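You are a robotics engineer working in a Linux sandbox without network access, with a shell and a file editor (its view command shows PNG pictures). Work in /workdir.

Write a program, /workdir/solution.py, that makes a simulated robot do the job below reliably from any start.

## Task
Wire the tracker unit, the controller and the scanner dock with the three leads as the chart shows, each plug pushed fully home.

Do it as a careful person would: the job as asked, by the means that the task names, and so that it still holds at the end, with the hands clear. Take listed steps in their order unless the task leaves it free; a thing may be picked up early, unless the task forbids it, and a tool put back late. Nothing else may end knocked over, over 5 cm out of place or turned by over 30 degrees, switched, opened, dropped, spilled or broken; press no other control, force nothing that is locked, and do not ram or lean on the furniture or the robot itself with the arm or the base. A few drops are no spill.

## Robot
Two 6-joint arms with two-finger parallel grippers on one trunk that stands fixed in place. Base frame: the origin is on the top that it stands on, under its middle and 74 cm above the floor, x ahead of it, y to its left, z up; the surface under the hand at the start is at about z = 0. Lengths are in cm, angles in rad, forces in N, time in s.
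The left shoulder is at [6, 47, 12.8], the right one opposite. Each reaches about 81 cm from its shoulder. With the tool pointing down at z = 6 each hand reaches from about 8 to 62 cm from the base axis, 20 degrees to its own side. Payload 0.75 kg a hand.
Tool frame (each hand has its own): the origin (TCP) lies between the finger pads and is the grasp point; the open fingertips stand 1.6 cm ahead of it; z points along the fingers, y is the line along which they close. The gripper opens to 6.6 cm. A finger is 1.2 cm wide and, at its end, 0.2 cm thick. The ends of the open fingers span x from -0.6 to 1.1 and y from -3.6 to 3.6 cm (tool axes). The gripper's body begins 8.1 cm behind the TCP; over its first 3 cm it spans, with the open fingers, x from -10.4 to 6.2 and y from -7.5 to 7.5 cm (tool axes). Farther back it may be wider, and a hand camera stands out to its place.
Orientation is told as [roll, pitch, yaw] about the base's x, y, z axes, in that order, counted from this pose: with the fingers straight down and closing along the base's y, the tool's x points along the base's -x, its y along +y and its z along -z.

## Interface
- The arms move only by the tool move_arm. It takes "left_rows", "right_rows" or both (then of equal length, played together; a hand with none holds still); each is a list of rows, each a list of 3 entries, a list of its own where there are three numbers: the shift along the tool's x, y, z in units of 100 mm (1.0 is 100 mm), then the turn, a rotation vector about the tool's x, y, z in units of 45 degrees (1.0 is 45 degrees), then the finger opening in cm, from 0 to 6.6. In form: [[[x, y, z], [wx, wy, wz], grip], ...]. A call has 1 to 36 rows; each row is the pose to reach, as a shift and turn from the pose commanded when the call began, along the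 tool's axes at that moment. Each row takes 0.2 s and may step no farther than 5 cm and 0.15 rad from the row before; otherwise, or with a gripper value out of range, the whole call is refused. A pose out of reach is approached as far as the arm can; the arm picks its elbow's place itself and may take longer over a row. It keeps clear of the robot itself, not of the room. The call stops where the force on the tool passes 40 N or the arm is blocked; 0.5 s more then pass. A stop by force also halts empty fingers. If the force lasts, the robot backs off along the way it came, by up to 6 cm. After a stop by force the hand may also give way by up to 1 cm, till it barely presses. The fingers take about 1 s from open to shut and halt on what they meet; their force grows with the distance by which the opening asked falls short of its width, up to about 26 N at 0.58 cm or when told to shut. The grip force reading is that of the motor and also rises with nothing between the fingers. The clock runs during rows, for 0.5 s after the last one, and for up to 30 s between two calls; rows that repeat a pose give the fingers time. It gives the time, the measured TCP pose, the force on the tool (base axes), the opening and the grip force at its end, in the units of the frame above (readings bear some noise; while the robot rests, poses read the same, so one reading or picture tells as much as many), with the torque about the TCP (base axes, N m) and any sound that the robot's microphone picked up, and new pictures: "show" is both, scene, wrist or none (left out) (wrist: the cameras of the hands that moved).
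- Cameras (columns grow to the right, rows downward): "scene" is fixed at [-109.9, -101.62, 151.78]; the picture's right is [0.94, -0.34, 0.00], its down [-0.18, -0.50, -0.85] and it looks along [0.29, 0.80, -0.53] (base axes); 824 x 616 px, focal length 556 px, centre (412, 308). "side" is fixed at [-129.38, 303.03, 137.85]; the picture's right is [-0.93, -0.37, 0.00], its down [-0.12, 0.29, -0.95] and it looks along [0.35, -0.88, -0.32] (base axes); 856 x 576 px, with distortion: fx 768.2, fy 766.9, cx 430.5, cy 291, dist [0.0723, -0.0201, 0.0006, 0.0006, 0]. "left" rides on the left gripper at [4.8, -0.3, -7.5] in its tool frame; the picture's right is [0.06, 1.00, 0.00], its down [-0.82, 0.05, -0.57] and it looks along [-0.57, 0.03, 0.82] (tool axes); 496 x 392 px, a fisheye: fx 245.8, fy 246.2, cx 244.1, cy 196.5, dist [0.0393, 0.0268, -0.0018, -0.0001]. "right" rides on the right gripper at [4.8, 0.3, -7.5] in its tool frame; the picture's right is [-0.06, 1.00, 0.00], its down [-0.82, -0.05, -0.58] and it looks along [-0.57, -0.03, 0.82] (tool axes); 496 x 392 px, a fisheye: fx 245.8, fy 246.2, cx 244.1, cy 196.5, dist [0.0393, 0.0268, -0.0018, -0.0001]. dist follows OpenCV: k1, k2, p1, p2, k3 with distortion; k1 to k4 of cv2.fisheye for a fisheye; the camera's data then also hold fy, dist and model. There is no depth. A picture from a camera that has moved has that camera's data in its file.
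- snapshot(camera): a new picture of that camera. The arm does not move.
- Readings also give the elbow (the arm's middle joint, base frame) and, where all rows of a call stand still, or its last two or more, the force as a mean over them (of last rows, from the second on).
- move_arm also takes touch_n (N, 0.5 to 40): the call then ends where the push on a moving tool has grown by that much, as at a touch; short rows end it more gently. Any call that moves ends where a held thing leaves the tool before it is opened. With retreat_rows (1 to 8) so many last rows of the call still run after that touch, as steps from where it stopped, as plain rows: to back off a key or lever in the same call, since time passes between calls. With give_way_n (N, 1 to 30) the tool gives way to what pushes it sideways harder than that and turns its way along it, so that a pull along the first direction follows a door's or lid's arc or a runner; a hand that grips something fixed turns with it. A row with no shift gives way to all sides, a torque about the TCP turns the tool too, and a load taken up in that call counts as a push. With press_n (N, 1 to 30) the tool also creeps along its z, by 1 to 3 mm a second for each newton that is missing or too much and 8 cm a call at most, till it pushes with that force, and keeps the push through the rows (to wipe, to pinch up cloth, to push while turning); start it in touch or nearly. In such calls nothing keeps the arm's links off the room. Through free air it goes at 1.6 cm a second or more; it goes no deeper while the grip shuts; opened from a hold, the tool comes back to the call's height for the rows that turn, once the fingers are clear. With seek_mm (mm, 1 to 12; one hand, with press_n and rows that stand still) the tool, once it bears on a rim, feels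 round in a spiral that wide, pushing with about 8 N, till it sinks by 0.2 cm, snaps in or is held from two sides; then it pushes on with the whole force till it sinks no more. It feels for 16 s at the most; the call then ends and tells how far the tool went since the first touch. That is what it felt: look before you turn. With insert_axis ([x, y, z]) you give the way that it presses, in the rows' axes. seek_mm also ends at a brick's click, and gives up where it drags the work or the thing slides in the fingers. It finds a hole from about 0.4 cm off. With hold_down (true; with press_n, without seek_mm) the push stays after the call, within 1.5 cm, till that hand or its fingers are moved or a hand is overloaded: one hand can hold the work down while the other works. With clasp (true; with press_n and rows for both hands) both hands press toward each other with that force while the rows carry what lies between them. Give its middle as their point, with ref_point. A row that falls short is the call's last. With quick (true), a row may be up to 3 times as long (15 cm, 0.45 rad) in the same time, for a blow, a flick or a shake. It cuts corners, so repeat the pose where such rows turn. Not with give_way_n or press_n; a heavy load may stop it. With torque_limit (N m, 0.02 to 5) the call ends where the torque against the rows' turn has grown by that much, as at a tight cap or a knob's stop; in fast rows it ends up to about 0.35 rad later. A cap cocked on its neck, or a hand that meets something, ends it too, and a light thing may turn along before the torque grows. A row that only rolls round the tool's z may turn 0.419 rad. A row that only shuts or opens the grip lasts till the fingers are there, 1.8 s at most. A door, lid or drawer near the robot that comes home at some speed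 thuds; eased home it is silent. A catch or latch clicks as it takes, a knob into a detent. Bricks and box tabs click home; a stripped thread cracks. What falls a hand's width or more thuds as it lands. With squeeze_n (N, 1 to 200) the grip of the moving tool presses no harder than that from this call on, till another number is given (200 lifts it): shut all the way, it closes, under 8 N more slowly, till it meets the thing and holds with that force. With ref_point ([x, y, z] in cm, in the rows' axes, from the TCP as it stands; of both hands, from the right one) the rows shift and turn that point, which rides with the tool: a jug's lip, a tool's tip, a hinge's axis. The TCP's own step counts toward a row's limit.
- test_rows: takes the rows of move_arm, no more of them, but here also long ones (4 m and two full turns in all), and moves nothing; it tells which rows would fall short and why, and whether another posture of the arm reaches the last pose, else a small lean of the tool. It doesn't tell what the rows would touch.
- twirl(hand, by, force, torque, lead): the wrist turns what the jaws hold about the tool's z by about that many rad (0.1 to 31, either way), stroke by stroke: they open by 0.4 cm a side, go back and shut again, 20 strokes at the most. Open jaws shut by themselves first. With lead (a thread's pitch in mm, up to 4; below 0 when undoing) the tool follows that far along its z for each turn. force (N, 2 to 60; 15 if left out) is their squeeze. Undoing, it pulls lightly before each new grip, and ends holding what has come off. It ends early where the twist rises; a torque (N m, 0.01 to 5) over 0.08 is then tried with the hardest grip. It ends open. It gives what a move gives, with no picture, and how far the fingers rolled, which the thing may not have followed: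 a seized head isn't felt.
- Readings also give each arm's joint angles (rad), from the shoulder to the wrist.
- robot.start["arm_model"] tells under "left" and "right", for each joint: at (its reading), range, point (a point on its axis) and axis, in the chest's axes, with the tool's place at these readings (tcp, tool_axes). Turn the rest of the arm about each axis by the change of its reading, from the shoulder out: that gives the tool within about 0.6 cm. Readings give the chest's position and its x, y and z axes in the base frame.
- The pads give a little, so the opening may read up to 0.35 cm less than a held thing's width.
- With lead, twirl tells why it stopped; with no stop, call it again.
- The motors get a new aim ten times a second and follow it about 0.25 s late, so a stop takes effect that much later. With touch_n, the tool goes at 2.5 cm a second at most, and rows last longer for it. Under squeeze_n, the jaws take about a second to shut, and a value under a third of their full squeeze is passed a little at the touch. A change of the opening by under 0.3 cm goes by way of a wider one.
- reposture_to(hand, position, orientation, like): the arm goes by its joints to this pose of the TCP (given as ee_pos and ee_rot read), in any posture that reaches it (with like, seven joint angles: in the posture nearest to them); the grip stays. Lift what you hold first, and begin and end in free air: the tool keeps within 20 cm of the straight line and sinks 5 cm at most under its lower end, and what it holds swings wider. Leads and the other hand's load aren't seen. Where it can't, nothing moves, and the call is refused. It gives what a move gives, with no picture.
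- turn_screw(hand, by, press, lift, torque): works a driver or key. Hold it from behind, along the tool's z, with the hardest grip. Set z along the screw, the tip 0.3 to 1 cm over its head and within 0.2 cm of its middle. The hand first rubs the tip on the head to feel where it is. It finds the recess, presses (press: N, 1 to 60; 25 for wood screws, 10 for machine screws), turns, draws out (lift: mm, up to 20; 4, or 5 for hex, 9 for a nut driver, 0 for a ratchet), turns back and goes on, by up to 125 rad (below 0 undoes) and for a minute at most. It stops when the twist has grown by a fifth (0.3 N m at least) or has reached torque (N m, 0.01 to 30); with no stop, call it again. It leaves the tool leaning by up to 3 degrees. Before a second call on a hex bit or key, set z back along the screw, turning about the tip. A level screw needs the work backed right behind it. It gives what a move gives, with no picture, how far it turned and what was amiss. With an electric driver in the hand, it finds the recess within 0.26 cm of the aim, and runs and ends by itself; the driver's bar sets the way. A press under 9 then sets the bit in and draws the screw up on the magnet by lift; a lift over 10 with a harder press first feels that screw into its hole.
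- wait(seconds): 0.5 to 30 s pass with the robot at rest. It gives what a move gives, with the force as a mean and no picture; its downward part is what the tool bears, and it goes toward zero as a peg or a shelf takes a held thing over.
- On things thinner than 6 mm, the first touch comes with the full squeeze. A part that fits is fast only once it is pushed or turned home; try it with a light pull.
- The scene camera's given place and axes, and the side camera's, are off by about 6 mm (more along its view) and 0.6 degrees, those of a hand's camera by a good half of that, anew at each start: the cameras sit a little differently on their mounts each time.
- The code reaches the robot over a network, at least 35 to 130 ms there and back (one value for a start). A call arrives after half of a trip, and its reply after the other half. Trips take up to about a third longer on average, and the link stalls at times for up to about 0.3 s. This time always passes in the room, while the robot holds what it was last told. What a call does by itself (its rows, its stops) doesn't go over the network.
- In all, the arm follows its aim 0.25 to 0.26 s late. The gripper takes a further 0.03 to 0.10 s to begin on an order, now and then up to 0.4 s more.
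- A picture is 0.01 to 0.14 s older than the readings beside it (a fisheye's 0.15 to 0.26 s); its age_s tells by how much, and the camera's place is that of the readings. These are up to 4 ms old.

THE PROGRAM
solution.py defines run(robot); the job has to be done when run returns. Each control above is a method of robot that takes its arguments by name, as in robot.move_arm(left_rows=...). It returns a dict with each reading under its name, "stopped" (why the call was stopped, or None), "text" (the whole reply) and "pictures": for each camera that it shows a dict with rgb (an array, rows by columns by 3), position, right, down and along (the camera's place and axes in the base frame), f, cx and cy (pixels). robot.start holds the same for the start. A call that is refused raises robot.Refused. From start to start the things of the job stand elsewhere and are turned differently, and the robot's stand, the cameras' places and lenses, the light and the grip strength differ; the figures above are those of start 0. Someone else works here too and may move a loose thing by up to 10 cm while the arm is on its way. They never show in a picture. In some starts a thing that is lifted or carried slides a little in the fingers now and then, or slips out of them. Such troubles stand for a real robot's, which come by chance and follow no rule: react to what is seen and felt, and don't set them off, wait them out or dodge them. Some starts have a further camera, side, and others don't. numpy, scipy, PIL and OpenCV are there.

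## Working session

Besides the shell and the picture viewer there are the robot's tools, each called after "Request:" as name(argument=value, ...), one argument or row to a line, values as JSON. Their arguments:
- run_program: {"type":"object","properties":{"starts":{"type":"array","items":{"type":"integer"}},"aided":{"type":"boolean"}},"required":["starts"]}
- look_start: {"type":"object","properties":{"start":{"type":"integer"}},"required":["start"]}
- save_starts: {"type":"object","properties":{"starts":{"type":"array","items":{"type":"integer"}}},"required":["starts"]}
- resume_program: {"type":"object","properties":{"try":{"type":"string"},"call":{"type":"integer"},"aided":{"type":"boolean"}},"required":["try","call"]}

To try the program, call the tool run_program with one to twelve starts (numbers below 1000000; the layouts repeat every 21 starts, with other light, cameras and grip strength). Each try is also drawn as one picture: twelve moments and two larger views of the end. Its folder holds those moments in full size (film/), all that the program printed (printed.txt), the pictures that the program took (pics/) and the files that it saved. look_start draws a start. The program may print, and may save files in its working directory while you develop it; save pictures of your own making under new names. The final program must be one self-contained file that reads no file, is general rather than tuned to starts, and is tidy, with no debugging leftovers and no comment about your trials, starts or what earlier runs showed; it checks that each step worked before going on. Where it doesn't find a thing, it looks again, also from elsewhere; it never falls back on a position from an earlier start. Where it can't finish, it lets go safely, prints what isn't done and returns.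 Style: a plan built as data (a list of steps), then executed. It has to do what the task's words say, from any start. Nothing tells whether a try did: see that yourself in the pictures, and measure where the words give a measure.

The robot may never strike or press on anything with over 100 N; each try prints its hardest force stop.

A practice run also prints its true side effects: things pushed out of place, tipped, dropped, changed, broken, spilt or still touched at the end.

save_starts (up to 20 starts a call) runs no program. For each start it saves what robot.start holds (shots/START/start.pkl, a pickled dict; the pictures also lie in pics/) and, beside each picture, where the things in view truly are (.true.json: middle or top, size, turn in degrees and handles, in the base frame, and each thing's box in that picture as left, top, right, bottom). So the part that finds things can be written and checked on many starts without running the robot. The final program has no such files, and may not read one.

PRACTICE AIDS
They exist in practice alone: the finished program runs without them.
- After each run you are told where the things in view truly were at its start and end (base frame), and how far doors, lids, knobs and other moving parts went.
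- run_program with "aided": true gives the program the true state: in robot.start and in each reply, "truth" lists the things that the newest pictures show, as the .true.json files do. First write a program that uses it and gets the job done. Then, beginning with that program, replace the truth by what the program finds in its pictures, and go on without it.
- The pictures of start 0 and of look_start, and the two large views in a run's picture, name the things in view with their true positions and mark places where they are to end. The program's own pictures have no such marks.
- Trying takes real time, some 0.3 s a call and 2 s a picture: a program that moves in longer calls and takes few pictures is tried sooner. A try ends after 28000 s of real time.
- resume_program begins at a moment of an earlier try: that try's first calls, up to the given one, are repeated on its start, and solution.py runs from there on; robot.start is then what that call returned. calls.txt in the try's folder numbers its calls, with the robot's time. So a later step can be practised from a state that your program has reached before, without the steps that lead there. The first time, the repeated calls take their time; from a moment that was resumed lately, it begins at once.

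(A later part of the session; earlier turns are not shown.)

View /tmp/a.png

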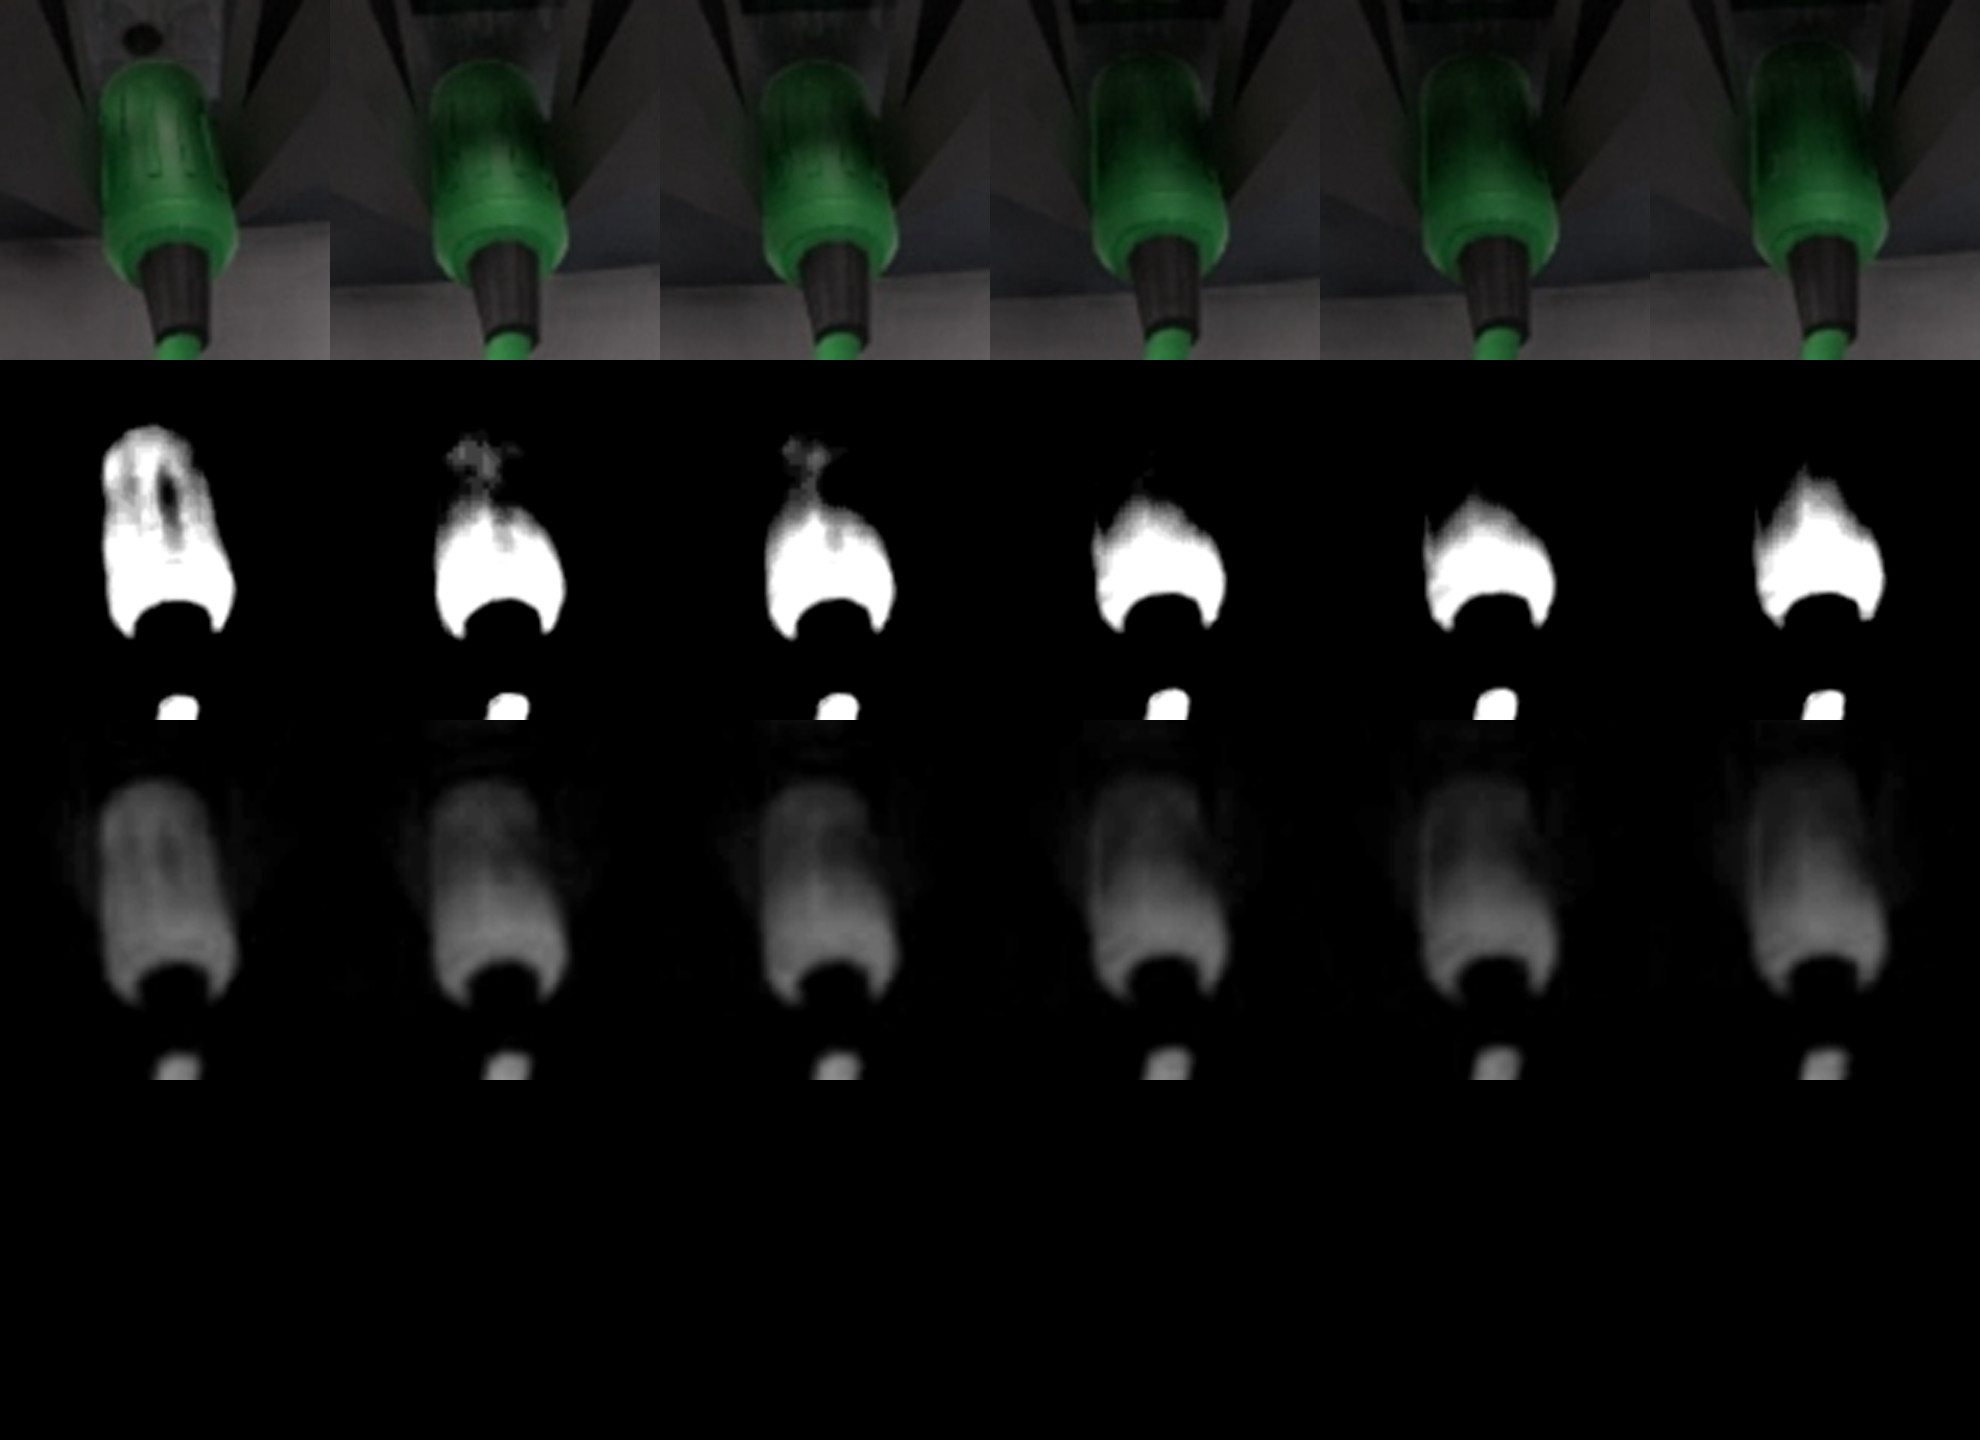

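```bash
cd /workdir && ls && ls /tmp/*.py; wc -l src/*.py; cat src/b_plug.py
```

```text
__pycache__
ba.py
ba2.py
lib.py
mk.sh
mont.py
old
pics
plugs.py
runs
shape.py
shape2.py
sheet.py
shots
solution.py
src
start0
t1.py
t10.py
t11.py
t12.py
t13.py
t2.py
t3.py
t4.py
t5.py
t6.py
t7.py
t8.py
t9.py
tr.sh
vis.py
/tmp/cal.py
/tmp/cal2.py
/tmp/cal3.py
/tmp/cal_data.py
/tmp/calov.py
/tmp/crop.py
/tmp/e1.py
/tmp/ed.py
/tmp/foot2.py
/tmp/foot3.py
/tmp/footdata.py
/tmp/footv.py
/tmp/mkexp.py
/tmp/ov.py
/tmp/po.py
/tmp/rm.py
/tmp/rm2.py
/tmp/snap.py
/tmp/solution_020.py
/tmp/solution_028.py
/tmp/solution_033.py
/tmp/st.py
/tmp/t.py
/tmp/tc.py
/tmp/tidy.py
/tmp/x.py
   522 src/a_base.py
    59 src/b_chart.py
   177 src/b_plug.py
   257 src/c_hand.py
   700 src/d_job.py
    77 src/dbg.py
    49 src/exp1.py
     9 src/exp10.py
     3 src/exp11.py
    26 src/exp12.py
    10 src/exp13.py
    14 src/exp14.py
    13 src/exp15.py
    24 src/exp2.py
    33 src/exp3.py
    58 src/exp4.py
    67 src/exp5.py
    30 src/exp6.py
    25 src/exp7.py
    17 src/exp8.py
    24 src/exp9.py
  2194 total
# ------------------------------------------------------------------------------------- plugs

FULL_CIRCLE = np.arange(32) * np.pi / 16


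def rings(*profile):
    """Points on a body of revolution about x, from (x, radius) pairs."""
    return np.array([(x, r * np.cos(a), r * np.sin(a)) for x, r in profile for a in FULL_CIRCLE])


def chamfered(*profile):
    """Corners of a bar along x, from (x, half width, half height, chamfer) sections."""
    return np.array([(x, sy * (w - c * k), sz * (h - c * (1 - k))) for x, w, h, c in profile
                     for sy in (1, -1) for sz in (1, -1) for k in (0, 1)])


# A plug's origin is the middle of the front of its body, which lies on the socket when home.
ROUND_BODY = rings((0, 0.756), (-0.6, 0.803), (-2.24, 0.81), (-2.8, 0.76), (-3.095, 0.57))
SQUARE_BODY = chamfered((0, 0.87, 0.785, 0.23), (-0.025, 0.895, 0.81, 0.23),
                        (-2.8, 0.895, 0.81, 0.23), (-3.005, 0.685, 0.6, 0.23))
ROUND_BOOT = rings((-3.095, 0.417), (-4.17, 0.29))
SQUARE_BOOT = rings((-3.005, 0.432), (-4.2, 0.292))
CABLE_END = rings((-4.25, 0.3), (-5.5, 0.3))
Lead = namedtuple("Lead", "kind tints body boot pin length rise")
LEADS = {  # tints: the mixes of red, green and blue in which the lead stands out
    "blue": Lead("usb", np.float32([(-0.7, -0.3, 1)]), SQUARE_BODY, SQUARE_BOOT,
                 chamfered((0, 0.6, 0.39, 0), (1.2, 0.6, 0.39, 0)), 1.2, 0.0),
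    "green": Lead("barrel", np.float32([(-0.7, 1, -0.3)]), ROUND_BODY, ROUND_BOOT,
                  rings((0, 0.28), (0.95, 0.28)), 0.95, 0.08),
    "yellow": Lead("jack", np.float32([(0, 1, -1), (1, 0, -1)]), ROUND_BODY, ROUND_BOOT,
                   rings((0, 0.32), (3.0, 0.32)), 3.0, 0.08),
}
COLOUR_FOR = {name: colour for *_, sockets in UNITS.values() for name, kind in sockets
              for colour, lead in LEADS.items() if lead.kind == kind}
MIDDLE = pose((-1.5, 0, 0))
PLUG_RADIUS = 0.8


def covered(view, T, *parts, margin=2):
    """The pixels that these convex parts of a plug cover."""
    mask = np.zeros(view.hidden.shape, np.uint8)
    for part in parts:
        hull = cv2.convexHull(np.round(view.project(place(T, part))).astype(np.int32))
        cv2.fillConvexPoly(mask, hull, 1)
    return cv2.dilate(mask, np.ones((2 * margin + 1,) * 2, np.uint8)) > 0


def silhouette(view, T, body, count=80):
    """Points along the outline of a convex part, with their pixels and outward normals."""
    pixels = view.project(place(T, body))
    corners = cv2.convexHull(pixels.astype(np.float32), returnPoints=False)[:, 0]
    following = np.roll(corners, -1)
    sides = pixels[following] - pixels[corners]
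    run = np.r_[0, np.cumsum(np.linalg.norm(sides, axis=1))]
    where = np.interp(np.linspace(0, run[-1], count, endpoint=False), run, np.arange(len(run)))
    k, share = where.astype(int), (where % 1)[:, None]
    points = body[corners[k]] * (1 - share) + body[following[k]] * share
    spots = pixels[corners[k]] + sides[k] * share
    normals = unit_vectors(sides[k, ::-1] * [1, -1])
    normals *= np.sign(np.sum(normals * (spots - pixels.mean(0)), 1))[:, None]
    return points, spots, normals


def likeness(rgb, colour):
    """From 0 to 1, how much each pixel has the lead's colour, whatever the light."""
    amount = np.min(rgb @ LEADS[colour].tints.T, -1)
    return np.clip(np.minimum(amount / (rgb.max(-1) + 8) / 0.45, amount / 40) * 2 - 1, 0, 1)


@lru_cache(4)
def other_leads(view, colour):
    """The pixels on and beside leads of other colours, which may lie across a plug."""
    amount = np.max([likeness(view.smooth, other) for other in LEADS if other != colour], 0)
    return cv2.dilate(np.uint8(amount > 0.8), np.ones((7, 7), np.uint8)) > 0


def fit_plug(view, colour, guess, spread, pinched=False):
    """Fits a plug to its outline. spread tells how sure the guess is, along and about the plug's
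    own axes. Returns the pose and the share of the outline that agrees with it."""
    lead = LEADS[colour]
    hidden = other_leads(view, colour) | (False if pinched else view.hidden)
    coarse, fine = 100 * likeness(view.smooth, colour), view.smooth @ lead.tints[0]
    darkness, x = -view.smooth.max(2), np.zeros(6)

    def moved(v):
        return guess @ MIDDLE @ nudged(np.eye(4), v) @ inverse(MIDDLE)

    def edges(part, count, image, behind, reach):
        points, pixels, normals = silhouette(view, moved(x), part, count)
        seen = view.shows(pixels, hidden | behind)
        found, strength = trace_edges(image, pixels, normals, reach)
        weight = np.clip(strength / (np.percentile(strength, 70) + 1), 0, 1) * (strength > 3)
        if pinched and reach < 3:  # the fingers shade the middle of the body
            weight *= np.where(np.abs(points[:, 0] + 1.4) < 0.9, 0.25, 1)
        return [column[seen] for column in (points, found, normals, weight)]

    def offsets(v):
        return np.sum((view.project(place(moved(v), points)) - found) * normals, 1)

    for reach in (16, 12, 8, 5, 3, 2, 1.5, 1.5):
        behind = covered(view, moved(x), lead.boot)
        parts = [edges(lead.body, 80, coarse if reach > 2 else fine, behind, reach)]
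        if reach < 4:
            from_behind = place(inverse(moved(x)), view.camera[:3, 3])[0] < -3.3
            in_the_way = [CABLE_END] if from_behind else [CABLE_END, lead.body]
            behind = covered(view, moved(x), *in_the_way, margin=0)
            parts.append(edges(lead.boot, 36, darkness, behind, reach))
        points, found, normals, weight = (np.concatenate(column) for column in zip(*parts))
        if np.count_nonzero(weight) < 20:
            return guess, 0.0
        x = robust_fit(lambda v: offsets(v) * weight / 0.4, x,
                       lambda v: v / spread * max(1, reach / 2), reach)
    return moved(x), np.sum((np.abs(offsets(x)) < 1.0) & (weight > 0.05)) / max(len(points), 70)


CELL = 0.25
TABLE = np.stack(np.meshgrid(np.arange(-10, 42, CELL), np.arange(-62, 62, CELL), [PLUG_RADIUS],
                             indexing="ij"), -1)[:, :, 0]
ON_TABLE = np.array([0.5, 0.5, 0.15, 0.02, 0.05, 0.1])


def from_above(view, hidden):
    """The pixel of each cell of the table, and whether the picture shows it steeply enough."""
    pixels = view.project(TABLE)
    steep = np.linalg.norm(TABLE - view.camera[:3, 3], axis=-1) < 2.1 * view.camera[2, 3]
    return pixels, view.shows(pixels, hidden) & steep


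def on_table(image, points):
    """The values of a map of the table at these places."""
    return sample(image, (points[..., 1::-1] - TABLE[0, 0, 1::-1]) / CELL)


def cable_pieces(image):
    """Poses, about a centimetre apart, along the thin lines in a map of the table."""
    cells, pieces = TABLE[image > 0.5][:, :2], []
    for cell in cells:
        near = cells[np.linalg.norm(cells - cell, axis=1) < 1.6]
        middle = near.mean(0)
        if len(near) > 12 and all(np.linalg.norm(middle - T[:2, 3]) > 1 for T in pieces):
            _, (length, width), (way, _) = np.linalg.svd(near - middle, full_matrices=False)
            if width < 0.33 * length:
                pieces.append(flat_pose(*middle, np.arctan2(way[1], way[0]), PLUG_RADIUS))
    return pieces


def find_plugs(view, colour, hidden):
    """The plugs of a colour that lie on the table, as (pose, agreeing share of the outline)."""
    amount, light = likeness(view.smooth, colour) * ~hidden, view.smooth.max(2)
    pixels, shown = from_above(view, hidden)
    blobs = cv2.GaussianBlur(sample(amount, pixels) * shown, (0, 0), 0.7 / CELL)
    peaks = (blobs > 0.42) & (blobs == cv2.dilate(blobs, np.ones((19, 19), np.uint8)))
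    body = grid(np.linspace(-2.7, -0.3, 5), (-0.45, 0, 0.45), [0])
    around = np.r_[grid((-2.7, -1.5, -0.3), (-1.4, 1.4), [0]), grid((0.6, 1.2), [0], [0])]
    boot, cable = [(-3.55, 0, 0), (-3.9, 0, 0)], [(-4.7, 0, 0), (-5.1, 0, -0.1)]
    plugs = []
    for spot in TABLE[peaks]:
        guesses = [flat_pose(spot[0] + dx, spot[1] + dy, yaw, PLUG_RADIUS) @ inverse(MIDDLE)
                   for dx, dy, yaw in grid((-0.5, 0, 0.5), (-0.5, 0, 0.5), FULL_CIRCLE)]

        def seen(image, points, poses):
            return sample(image, view.project([place(T, points) for T in poses])).mean(1)

        def score(poses):
            dark = 1 - seen(light, boot, poses) / (seen(light, around, poses) + 1)
            return (2 * seen(amount, body, poses) - seen(amount, around, poses)
                    + 0.7 * dark + 0.5 * seen(amount, cable, poses))

        first = guesses[np.argmax(score(guesses))]
        turned = first @ MIDDLE @ flat_pose(0, 0, np.pi) @ inverse(MIDDLE)
        fits = [fit_plug(view, colour, guess, ON_TABLE) for guess in (first, turned)]
        best = max(fits, key=lambda fit: fit[1] + score([fit[0]])[0])
        if best[1] > 0.5 and score([best[0]])[0] > 1.2:
            plugs.append(best)
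    return plugs
```

```bash
cd /workdir && cat src/d_job.py
```

```text
# --------------------------------------------------------------------------------------- job

PAD = np.array([0.3, 0.0, 1.13])  # the place between the pads that holds a plug's axis
IN_HAND = np.array([0.5, 0.15, 0.5, 0.03, 0.2, 0.05])
IN_SOCKET = np.array([0.6, 0.08, 0.08, 0.03, 0.05, 0.05])
AIM_OFFSETS = ((0, 0), (0, 0), (0, 0.15), (0, -0.15), (0.15, 0), (-0.15, 0), (0, 0.28), (0, -0.28))
FIRM_PUSH, GREATEST_PUSH = 16.0, 28.5
EMPTY_GAP = 0.12
FOOT_MARGIN = 0.35
AROUND_FINGERS = grid(np.linspace(-2, 2, 13), np.linspace(-3, 3, 19), [0])

# frame: the pose of the plug or piece of cable to be pinched. tool and held: the tool's pose in
# that frame, before and after the fingers have turned the thing square to them. spot: where to
# lay it down, or None if the grasp takes a plug to its socket.
Grasp = namedtuple("Grasp", "hand frame tool held opening spot", defaults=[None])


def grasp_pose(pitch, along, turn=0.0):
    """The tool's pose, in a plug's axes, that pinches it at this place along its axis."""
    T = tool_pose((0, 0, 0), 0, pitch, turn)
    return shifted(T, (along, 0, 0) - place(T, PAD))


WORKING_PITCH = -0.3
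WORKING_GRASP = grasp_pose(WORKING_PITCH, -1.7)


def lying(T):
    """A plug's pose without its roll and with only a little pitch."""
    return pose(T[:3, 3], euler(0, np.clip(-np.arcsin(T[2, 0]), -0.15, 0.15), heading(T)))


class Job:
    def __init__(self, robot):
        self.bench = Bench()
        self.hands = [Hand(robot, "left"), Hand(robot, "right")]
        self.hand = self.hands[1]  # the hand at work
        self.wiring = {}  # socket: colour
        self.seen = {}  # socket: where its plug was last seen
        self.clutter = {colour: np.zeros(TABLE.shape[:2]) for colour in LEADS}
        self.hold = None  # the pose of the held plug in the tool's axes
        self.tried = []  # the tool's pose in each grasp so far
        self.entered = set()  # the sockets that a plug has been put into

    # ---- looking

    def use(self, hand):
        if hand is not self.hand:
            self.hand.travel(self.hand.rest)
        self.hand = hand

    def masked(self, view):
        """The pixels taken up by the fingers and by the plugs in the sockets."""
        hidden = view.hidden
        for name, colour in self.bench.plugged.items():
            lead = LEADS[colour]
            hidden = hidden | covered(view, self.bench.socket(name), lead.body, lead.boot)
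        return hidden

    def look(self):
        view = self.hand.snap()
        if self.bench.locate(view, READING_DRIFT, self.masked(view)):
            self.hand.learn(view)
        return view

    def survey(self):
        """Calibrates the hand cameras and finds the units."""
        groups = [[] for _ in self.hands]
        for x, z, pitch, places in ((21, 17, -0.58, (36, 20, 4)), (19, 15, -0.55, (28, 12, -2)),
                                    (22, 19, -0.5, (41, 24, 8))):
            for hand, views in zip(self.hands, groups):
                self.use(hand)
                for y in places:
                    hand.travel(tool_pose((x, y * hand.side, z), 0, pitch))
                    views.append(hand.snap())
                hand.travel(tool_pose((18, 20 * hand.side, 18), 0, 0.2))
                hand.mount = calibrate_mount(views + [hand.snap()])
                for view in views:
                    view.mount = hand.mount
                    view.mask_fingers()
            try:
                self.bench.survey(groups)
            except Trouble as trouble:
                print("looking again:", trouble)
                continue
            for hand, views in zip(self.hands, groups):
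                for view in views:
                    hand.learn(view)
            return
        raise Trouble("the units are not found")

    def read_chart(self):
        """Rules out the sockets that no line leaves, until two are left for each lead."""
        controller, lines = self.bench.units["controller"], {}
        self.use(min(self.hands, key=lambda hand: hand.radius(controller)))
        for yaw, x in product((0, 0.25, -0.25), (0, 5, -6)):
            self.hand.travel(controller @ tool_pose((x, 0, 19), 0, -0.58, yaw))
            lines.update(lines_on_chart(self.hand.snap(), controller))
            wiring = {name: colour for name, colour in COLOUR_FOR.items() if lines.get(name, True)}
            if sorted(wiring.values()) == sorted(2 * list(LEADS)):
                self.wiring = wiring
                return
        raise Trouble("the chart cannot be read")

    def note_leads(self, view, colour):
        """Notes where cables lie, and returns the loose plugs of a colour in the picture."""
        hidden = self.masked(view)
        pixels, shown = from_above(view, hidden)
        for other in LEADS:
            self.clutter[other][shown] = sample(likeness(view.smooth, other), pixels[shown])
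        return find_plugs(view, colour, hidden)

    def search(self, colours, attempt=0):
        """Looks over the whole table and gives each empty socket a loose plug of its lead."""
        sightings = {colour: [] for colour in colours}
        x, z, pitch, places = ((21, 19, 0.3, (42, 14)), (27, 16, 0.2, (52, 32, 8)),
                               (16, 22, 0.45, (28, 6)))[attempt]
        for hand in sorted(self.hands, key=lambda hand: hand is not self.hand):
            self.use(hand)
            for y in places:
                hand.travel(tool_pose((x, y * hand.side, z), 0, pitch))
                view = self.look()
                for colour in colours:
                    for T, share in self.note_leads(view, colour):
                        far = np.linalg.norm(T[:3, 3] - view.camera[:3, 3])
                        sightings[colour].append((0.02 * far - share, T))
        for colour in colours:
            self.assign(colour, ranked(sightings[colour]))

    def assign(self, colour, sightings):
        """Gives each empty socket of a lead the nearer plug; the best sightings come first."""
        empty = [name for name in self.wiring
                 if self.wiring[name] == colour and name not in self.bench.plugged]
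        plugs = []
        for T in sightings:
            if len(plugs) < len(empty) and all(distance(T, other) > 6 for other in plugs):
                plugs.append(T)
        for name in empty:
            self.seen.pop(name, None)
        costs = [distance(self.bench.socket(name), T) ** 2 for name in empty for T in plugs]
        pairs = zip(*linear_sum_assignment(np.reshape(costs, (len(empty), len(plugs)))))
        self.seen.update({empty[i]: plugs[j] for i, j in pairs})

    def hands_for(self, name):
        """The hands, the one nearer to the socket first."""
        return sorted(self.hands, key=lambda hand: hand.radius(self.bench.socket(name)))

    def nearest_plug(self, name, view, limit):
        plugs = [T for T, _ in self.note_leads(view, self.wiring[name])]
        distances = [distance(T, self.seen[name]) for T in plugs]
        return lying(plugs[np.argmin(distances)]) if plugs and min(distances) < limit else None

    def look_down(self, target, yaw=0.0):
        """Looks at a place on the table from as nearly above it as the robot's body allows."""
        above = flat_pose(*target[:2, 3], yaw) @ tool_pose((3, 0, SAFE_HEIGHT), 0, 0.2)
        out = above[:2, 3] - self.hand.shoulder
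        above[:2, 3] += out * max(0, 19 / np.linalg.norm(out) - 1)
        above[0, 3] = max(above[0, 3], np.sqrt(max(0, 13 ** 2 - above[1, 3] ** 2)))
        self.hand.travel(self.hand.raised(above, SAFE_HEIGHT))
        return self.look()

    def find(self, name):
        """Looks down on the loose plug for a socket, searching for it if it has gone."""
        for attempt in range(4):
            if name in self.seen:
                middle = self.seen[name] @ MIDDLE
                self.use(min(self.hands_for(name), key=lambda hand: max(hand.radius(middle), 51)))
                plug = self.nearest_plug(name, self.look_down(middle), 14)
                if plug is not None:
                    self.seen[name] = plug
                    return plug
            if attempt < 3:
                self.search([self.wiring[name]], attempt)
        raise Trouble("the plug is not found")

    def see_held(self, name):
        """Measures how the plug lies in the fingers; returns its tip in the socket's axes."""
        hand, colour = self.hand, self.wiring[name]
        lead, view = LEADS[colour], hand.snap()
        guess = view.tool @ self.hold
        for slid in (0, -0.7, 0.7):
            plug, share = fit_plug(view, colour, guess @ pose((slid, 0, 0)), IN_HAND, pinched=True)
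            if share > 0.7:
                break
        else:
            raise Trouble("the plug is not seen in the fingers")
        hold = inverse(view.tool) @ plug
        up = unit_vectors(np.cross(hold[:3, 0], (0, 1, 0)))
        self.hold = pose(hold[:3, 3], np.array([hold[:3, 0], np.cross(up, hold[:3, 0]), up]).T)
        hidden = self.masked(view) | covered(view, plug, lead.body, lead.pin, lead.boot)
        if self.bench.locate(view, READING_DRIFT, hidden):
            hand.learn(view)
        self.seen[name] = view.tool @ self.hold
        return place(inverse(self.bench.socket(name)) @ self.seen[name], (lead.length, 0, 0))

    # ---- planning

    def littered(self, points, colours=LEADS):
        """The share of these places on the table where a lead lies."""
        return np.mean(np.max([on_table(self.clutter[colour], points) for colour in colours], 0))

    def hindrance(self, plug, along, skew, opening):
        """How much lies beside a plug where the fingers would come down and close."""
        half = opening / 2 + 0.5
        swept = place(flat_pose(along, 0, skew),
                      grid(np.linspace(-0.8, 0.8, 7), np.linspace(-half, half, 25), [0]))
        own_width = np.where((-3.6 < swept[:, 0]) & (swept[:, 0] < 0.6), 1.3, 0.9)
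        return self.littered(place(plug, swept[np.abs(swept[:, 1]) > own_width]))

    def fits(self, tool, opening, margin=0.6):
        """Whether the hand can come down to this pose and shut, clear of units and their plugs."""
        above = [shifted(tool, (0, 0, z)) for z in (0, 1.5, 3, 5, 8)]
        return min(self.bench.clearance(above, hand_points(opening)),
                   self.bench.clearance([tool], hand_points(1.0))) > margin

    def reaches(self, hand, *tools, margin=0.0):
        poses = [hand.tool]
        for tool in tools:
            poses += hand.way_over(poses[-1], tool, SAFE_HEIGHT if len(poses) == 1 else 8)
        return hand.reaches(poses[1:], margin)

    def free_spots(self, name, plug):
        """Places from which the working grasp can take a plug to this socket, the best first."""
        socket, inserter = self.bench.socket(name), self.hands_for(name)[0]
        others = [colour for colour in LEADS if colour != self.wiring[name]]
        area, spots = box_points((-4, 1), (-2.5, 2.5), (0, 0)), []
        area = np.r_[area, area + 0.4, area - 0.4]
        for x, y, turn in grid(range(-20, -5, 2), range(-18, 19, 2), (0, 0.5, -0.5, 1, -1)):
            spot = socket @ flat_pose(x, y, turn, PLUG_RADIUS - SOCKET_HEIGHT)
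            taking, way = spot @ WORKING_GRASP, distance(spot, plug)
            if 22 < inserter.radius(taking) < 54 and distance(taking, np.eye(4)) > 15 and way > 2.5:
                cost = 0.3 * way + 0.2 * np.hypot(x + 10, y) + 2 * abs(turn)
                cost += 2 * abs(wrapped(heading(spot) - heading(plug)))
                spots.append((cost + 60 * self.littered(place(spot, area), others), spot))
        return ranked(spots)

    def choose_spot(self, spots, hand, start, held):
        """The best of the spots to which a hand can carry a plug from the tool's pose start."""
        usable = (spot for spot in spots[:200]
                  if self.fits(spot @ WORKING_GRASP, 4, 1.5) and self.fits(spot @ held, 3.5, 1.0))
        return next((spot for spot in islice(usable, 0, 16, 3)
                     if self.reaches(hand, start, spot @ held, margin=1.0)), None)

    def grasp_options(self, hand, sites, direct):
        """Ways to pinch at one of the sites (frame, place along it, cost), the best first.
        Direct ones leave the hand turned as a socket needs it."""
        pitches = (WORKING_PITCH,) if direct else (-0.55, -0.3, -0.1, 0.1, 0.3, 0.5)
        skews, options = (0, 0.4, -0.4, 0.75, -0.75), []
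        for (frame, along, site_cost), skew, width in product(sites, skews, (4.0, 2.9)):
            opening = min((width + 1.2 * abs(np.sin(skew))) / np.cos(skew), WIDE_OPEN)
            hindrance = self.hindrance(frame, along, skew, opening)
            if direct and hindrance > 0.03 or abs(skew) > 0.5 and (direct or along > 0):
                continue
            for pitch, flip in product(pitches, (0,) if direct else (0, np.pi)):
                tool = grasp_pose(pitch, along, flip + skew)
                room, turn = hand.room(frame @ tool, opening), abs(lean_of(frame @ tool)[2])
                repeats = sum(np.exp(-apart(frame @ tool, earlier) / 5) for earlier in self.tried)
                cost = (site_cost + (4 - width) / 2 + 2 * abs(pitch - WORKING_PITCH) + 3 * abs(skew)
                        + turn + 100 * hindrance + 3 * max(0, 1.5 - room) + 2 * repeats)
                if room > -1 and not (direct and repeats > 1.5):
                    held = grasp_pose(pitch, along, flip)
                    options.append((cost, Grasp(hand, frame, tool, held, opening)))
        return (grasp for grasp in ranked(options)
                if self.fits(grasp.frame @ grasp.tool, grasp.opening))

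    def within_reach(self, options, margin):
        """Those of the best options that the arm reaches with this margin."""
        for grasp in islice(options, 50):
            hand, start = grasp.hand, grasp.frame @ grasp.tool
            self.use(hand)
            if abs(hand.grip - grasp.opening) > 0.4 and hand.room(start, WIDE_OPEN) < 3.5:
                hand.set_grip(grasp.opening)  # the reach is reckoned with the fingers as they stand
            if self.reaches(hand, start, margin=margin):
                yield grasp

    def choose_grasp(self, name, margin):
        """The best way to take a plug: straight to its socket, or else to a better place."""
        plug, socket, spots = self.seen[name], self.bench.socket(name), None
        hands = sorted(self.hands, key=lambda hand: hand is not self.hand)
        pin_end = max(0.8, LEADS[self.wiring[name]].length - 0.6)
        working = {-1.7: 0, -2.1: 0.4, -1.35: 0.4}  # place along the plug: cost
        anywhere = {**working, -0.7: 0.5, -2.7: 0.5, 0.8: 1.5, pin_end: 1.5, -3.7: 1.5}
        for direct, hand in product((True, False), hands):
            if hand.radius(plug) > 59 or direct and hand.radius(socket) > 57:
                continue
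            sites = [(plug, *site) for site in (working if direct else anywhere).items()]
            for grasp in self.within_reach(self.grasp_options(hand, sites, direct), margin):
< truncated lines 288-370 >
...en[name] = lying(plug)
            miss = (self.seen[name] @ tool - view.tool)[:3, 3]
            if hand.rests_on_something:
                rise = max(rise, -miss[2]) + 0.12
            elif np.linalg.norm(miss + (0, 0, rise)) < (0.17 if rounds_left > 1 else 0.4):
                return rise < 0.5
            if rounds_left:
                hand.settle(shifted(self.seen[name] @ tool, (0, 0, rise)), speed=1.0)
        return False

    def tow(self, name, grasp):
        """Pinches a cable, with the fingertips on the table, and takes it to the grasp's spot."""
        hand, frame, colour = grasp.hand, grasp.frame, self.wiring[name]
        self.tried.append(frame @ grasp.tool)
        hand.travel(shifted(frame @ grasp.tool, (0, 0, 4)), grasp.opening)
        self.note_leads(self.look(), colour)
        offsets = np.linspace(-1.5, 1.5, 31)
        strip = box_points((-1, 1), (-0.2, 0.2), (0, 0))
        amounts = [self.littered(place(frame, strip + (0, y, 0)), [colour]) for y in offsets]
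        goal = frame @ pose((0, offsets[np.argmax(amounts)], 0)) @ grasp.tool
        hand.move(shifted(goal, (0, 0, 0.8)), speed=1.0)
        hand.lower(shifted(goal, (0, 0, -1.4)), 0.2)
        self.pinch(grasp.held)
        self.lay_down(name, grasp.spot)

    def pinch(self, held):
        self.hand.set_grip(0)
        if self.hand.gap < EMPTY_GAP:
            raise Trouble("the fingers closed on nothing")
        self.hold = inverse(held)

    def carry(self, name, goal, height):
        """Takes the held plug to a pose of the tool, past the units and the plugs in them."""
        hand, lead = self.hand, LEADS[self.wiring[name]]
        points = np.r_[hand_points(hand.gap), place(self.hold, np.r_[lead.pin, lead.body][::3])]
        start = hand.tool
        margin = min(1.0, self.bench.clearance([start, goal], points) - 0.2)
        room = min(1.5, hand.room(start, hand.gap), hand.room(goal, hand.gap)) - 0.5
        for level, ahead in product((height, 9, 11, SAFE_HEIGHT), (0, -4, 4, -8, 8, 12)):
            via = shifted(start, (ahead, 0, 0))
            poses = line(start, via, 2.5) + hand.way_over(via, goal, level)
            if (self.bench.clearance(poses, points) > margin
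                    and all(hand.room(T, hand.gap) > room for T in poses) and hand.reaches(poses)):
                hand.move(*poses)
                return
        raise Trouble("there is no free way for the plug")

    def lay_down(self, name, spot):
        hand = self.hand
        goal = spot @ inverse(self.hold)
        self.carry(name, shifted(goal, (0, 0, 2)), 4)
        self.look()
        hand.lower(shifted(goal, (0, 0, 0.25)), 0.4)
        self.release(3.5)
        self.lift()

    def release(self, opening):
        self.hold = None
        self.hand.set_grip(opening)

    def aim(self, name, depth, offset=(0, 0)):
        """The tool's pose that puts the held plug's tip this deep into the socket."""
        length = LEADS[self.wiring[name]].length
        return self.bench.socket(name) @ pose((depth - length, *offset)) @ inverse(self.hold)

    def push(self, name, stance, depth, force, offset):
        """Pushes along the socket's axis with the tool turned as in the stance; the fingers swivel
        on the plug only to stay off the unit. Returns the tip's place."""
        hand = self.hand
        pinched = place(self.hold, place(inverse(self.hold), PAD) * [1, 0, 0])
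        point = place(self.aim(name, depth, offset), pinched)
        for swivel in np.arange(0, 0.3, 0.03):
            goal = pose(point, stance[:3, :3] @ euler(0, -swivel, 0)) @ pose(-pinched)
            if self.bench.clearance([goal], hand_points(hand.gap)) > 0.45:
                break
        hand.bear(goal, force * self.bench.socket(name)[:3, 0], point)
        return self.see_held(name)

    def well_held(self):
        pad = place(inverse(self.hold), PAD)
        slant = np.arccos(np.clip(self.hold[:3, 0] @ WORKING_GRASP[0, :3], -1, 1))
        return -2.7 < pad[0] < -1.1 and abs(pad[2]) < 0.7 and slant < 0.3

    def inserted(self, name):
        """Whether the plug, as last seen, has half of its pin in the socket or more."""
        plug = inverse(self.bench.socket(name)) @ self.seen[name]
        depth, *aside = place(plug, (LEADS[self.wiring[name]].length / 2, 0, 0))
        return depth > 0 and np.hypot(*aside) < 0.8

    def enter(self, name):
        """Aims the tip at the hole and pushes lightly until it is in. Returns the tip's place."""
        hand = self.hand
        self.entered.add(name)
        self.see_held(name)
        hand.poise(self.aim(name, -1.2))
        self.see_held(name)
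        for offset in np.array(AIM_OFFSETS) + (0, LEADS[self.wiring[name]].rise):
            if not self.well_held():
                raise Trouble("the plug has shifted in the fingers")
            for _ in range(4):
                hand.poise(self.aim(name, -0.6, offset))
                if np.linalg.norm(self.see_held(name)[1:] - offset) < 0.13:
                    break
            stance = self.aim(name, 0)
            for force in (1.5, 4.5, 8):
                tip = self.push(name, stance, 0.3, force, offset)
                if tip[0] > 0.22:
                    return tip
                if tip[0] < 0.1 and np.linalg.norm(tip[1:]) > 0.3:
                    break
            self.push(name, stance, -0.7, 0, offset)
        raise Trouble("the plug does not find the hole")

    def drive_home(self, name, tip):
        """Pushes harder and harder until the plug has snapped in and goes no further, then lets
        go of it. Tells whether it got that far."""
        hand, length = self.hand, LEADS[self.wiring[name]].length
        stance, offset = self.aim(name, 0), np.clip(tip[1:], -0.15, 0.15)
        force, home = 4.0, False
        while force <= GREATEST_PUSH and not home:
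            before, tip = tip, self.push(name, stance, min(tip[0] + 0.3, length), force, offset)
            advance, felt = tip[0] - before[0], -hand.force @ self.bench.socket(name)[:3, 0]
            firm = min(force, felt) >= FIRM_PUSH or force > GREATEST_PUSH - 3
            home = firm and advance < 0.06 and tip[0] > length - 0.3
            force = max(force + (3 if advance < 0.15 else 0.3), FIRM_PUSH * ("snap" in hand.heard))
            if not self.well_held():
                home = False
                break
        self.push(name, stance, tip[0], 0, offset)
        if not self.inserted(name):
            raise Trouble("the plug does not go in")
        self.release(3.2)
        return home

    def depth_short(self, name):
        """How far the plug stands out from its home in the socket; None if it is not there."""
        colour, socket, view = self.wiring[name], self.bench.socket(name), self.look()
        for out in np.arange(0, LEADS[colour].length, 0.8):
            plug, share = fit_plug(view, colour, socket @ pose((-out, 0, 0)), IN_SOCKET)
            seat = (inverse(socket) @ plug)[:3, 3]
            if share > 0.6 and np.hypot(*seat[1:]) < 0.8:
                self.seen[name] = plug
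                return -seat[0] - 0.7 * seat[2]  # taken along the line of sight to the axis
        return None

    def seat(self, name):
        """With the open hand at a socket: grasps the plug that sticks in it and pushes it home."""
        self.bench.plugged.pop(name, None)
        self.hand.settle(lying(self.seen[name]) @ WORKING_GRASP, speed=1.0)
        if not self.centre(name, WORKING_GRASP, IN_SOCKET):
            raise Trouble("the plug has left the socket")
        self.pinch(WORKING_GRASP)
        return self.drive_home(name, self.see_held(name))

    def confirm(self, name, pushed_home):
        """Sees that the plug is home, pushing it again if it is not, and lifts the hand."""
        for allowed in (0.125, 0.16, 0.2, 0.25):
            short = self.depth_short(name)
            if short is None:
                break
            if pushed_home and short < allowed:
                self.bench.plugged[name] = self.wiring[name]
                self.lift()
                return
            pushed_home = self.seat(name)
        raise Trouble("the plug is not home")

    def lift(self):
        hand, tool = self.hand, self.hand.tool
        if tool[2, 3] < SAFE_HEIGHT - 1:
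            near = self.bench.clearance([tool], hand_points(hand.gap)) < 1.5
            hand.move(shifted(tool, (-0.8 * near, 0, 3)),
                      hand.raised(shifted(tool, (-1.2 * near, 0, 3)), SAFE_HEIGHT), speed=1.5)

    def look_at_socket(self, name):
        self.use(self.hands_for(name)[0])
        self.hand.travel(shifted(self.bench.socket(name) @ WORKING_GRASP, (-2, 0, 6)), 4.0)
        self.bench.plugged.pop(name, None)

    # ---- steps

    def connect(self, name):
        if name in self.bench.plugged:
            return
        if name in self.entered:
            self.look_at_socket(name)
            if self.depth_short(name) is not None:
                self.confirm(name, False)
                return
        for _ in range(8):
            plug = self.find(name)
            grasp = self.choose_grasp(name, 0.8)
            tow = None if grasp else self.choose_tow(name)
            if tow:
                self.tow(name, tow)
                self.seen[name] = shifted(plug, 7 * toward(plug, tow.spot))
                continue
            grasp = grasp or self.choose_grasp(name, 0.2)
            if grasp is None:
                raise Trouble("no hand can take the plug where it lies")
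            if not self.approach(name, grasp):
                continue
            self.pinch(grasp.held)
            self.hand.move(shifted(self.hand.tool, (0, 0, 1.2)), speed=0.4)
            if grasp.spot is not None:
                self.lay_down(name, grasp.spot)
                self.seen[name] = grasp.spot
                continue
            self.see_held(name)
            self.carry(name, self.aim(name, -1.8), 8)
            self.confirm(name, self.drive_home(name, self.enter(name)))
            return
        raise Trouble("the plug could not be taken")

    def clear(self, name):
        """Sees that the cable from a socket does not lie against the foot of the nearer arm."""
        hand, socket, colour = self.hands_for(name)[0], self.bench.socket(name), self.wiring[name]
        self.use(hand)
        for _ in range(8):
            hand.travel(socket @ tool_pose((-8.5, 0, 13), 0, 0.3))
            self.clutter[colour][:] = 0
            view = self.look()
            self.note_leads(view, colour)
            cable = TABLE[self.clutter[colour] > 0.5]
            near = cable[hand.from_foot(view, cable) < FOOT_MARGIN]
            if len(near) < 3:
                return
            self.tow(name, self.choose_pull(name, pose(near.mean(0))))
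        raise Trouble("the lead lies against the arm's foot")

    def check(self, name):
        if name in self.bench.plugged:
            self.look_at_socket(name)
            self.confirm(name, True)

    def put_aside(self, name):
        """Draws the held plug back from the units and lays it down if there is a good place."""
        hand = self.hand
        if self.bench.clearance([hand.tool], hand_points(2)) < 6:
            hand.move(shifted(hand.tool, (-3, 0, 0)), speed=0.7)
        plug = hand.tool @ self.hold
        spot = self.choose_spot(self.free_spots(name, plug), hand, hand.tool, inverse(self.hold))
        if spot is not None:
            self.lay_down(name, spot)
            self.seen[name] = spot

    def let_go(self, name):
        """Lays down what the hand holds, unless it sticks in its socket, and lifts the hand."""
        hand = self.hand
        if self.hold is not None and name not in self.bench.plugged:
            self.seen[name] = hand.tool @ self.hold
            if self.inserted(name):
                self.hold = None
            elif hand.gap > EMPTY_GAP:
                with reported("while laying the plug aside"):
                    self.put_aside(name)
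        if self.hold is not None and hand.gap > EMPTY_GAP:
            with reported("while lowering the plug"):
                height = (hand.tool @ self.hold)[2, 3]
                hand.lower(shifted(hand.tool, (0, 0, min(0, 1.2 - height))), 0.4)
        with reported("while lifting the hand"):
            self.release(max(hand.grip, 3.5))
            self.lift()

    def withdraw(self):
        for hand in self.hands:
            with reported(f"while withdrawing the {hand.name} hand"):
                hand.travel(hand.rest)


# -------------------------------------------------------------------------------------- plan

Step = namedtuple("Step", "action socket")
TRIES = 5


def make_plan(job):
    """The steps. A plug that lies where another lead will hang goes before that lead. Otherwise
    the longest lead is last, and the plugs nearest to the trunk are first."""
    sockets = {name: job.bench.socket(name) for name in job.wiring}
    plugs = {name: job.seen.get(name, sockets[name]) @ MIDDLE for name in job.wiring}

    def cost(name):
        total = 0.002 * min(distance(plugs[name], np.eye(4)), 25)
        for other in job.wiring:
            x, y, _ = place(inverse(sockets[name]), plugs[other][:3, 3])
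            if job.wiring[other] == job.wiring[name]:
                total += 0.002 * distance(sockets[name], sockets[other])
            elif other in waiting:
                total += np.clip(1 + x / 25, 0, 1) * np.clip(1.5 - abs(y) / 5, 0, 1)
        return total

    waiting, order = list(job.wiring), []
    while waiting:
        order.append(min(waiting, key=cost))
        waiting.remove(order[-1])
    outer = [name for name in order if job.hands_for(name)[0].radius(sockets[name]) < 30]
    return ([Step("connect", name) for name in order] + [Step("clear", name) for name in outer]
            + [Step("check", name) for name in order])


def execute(job, plan):
    """Runs the steps. One that fails is tried again after the other connections."""
    queue, failures = deque(plan), Counter()
    while queue:
        action, name = queue.popleft()
        try:
            getattr(job, action)(name)
        except Trouble as trouble:
            print(f"{action} {name}: {trouble}")
            job.let_go(name)
            failures[name] += 1
            if failures[name] < TRIES:
                connections = [step for step in queue if step.action == "connect"]
                checks = [step for step in plan if step.action != "connect"]
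                queue = deque(connections + [Step("connect", name)] + checks)


def run(robot):
    job = Job(robot)
    with reported("stopped"):
        job.survey()
        job.read_chart()
        job.search(LEADS)
        execute(job, make_plan(job))
    job.withdraw()
    missing = [name for name in job.wiring if name not in job.bench.plugged]
    if missing or not job.wiring:
        print("not connected:", ", ".join(missing) or "all three leads")
    else:
        print("all three leads are connected")
```

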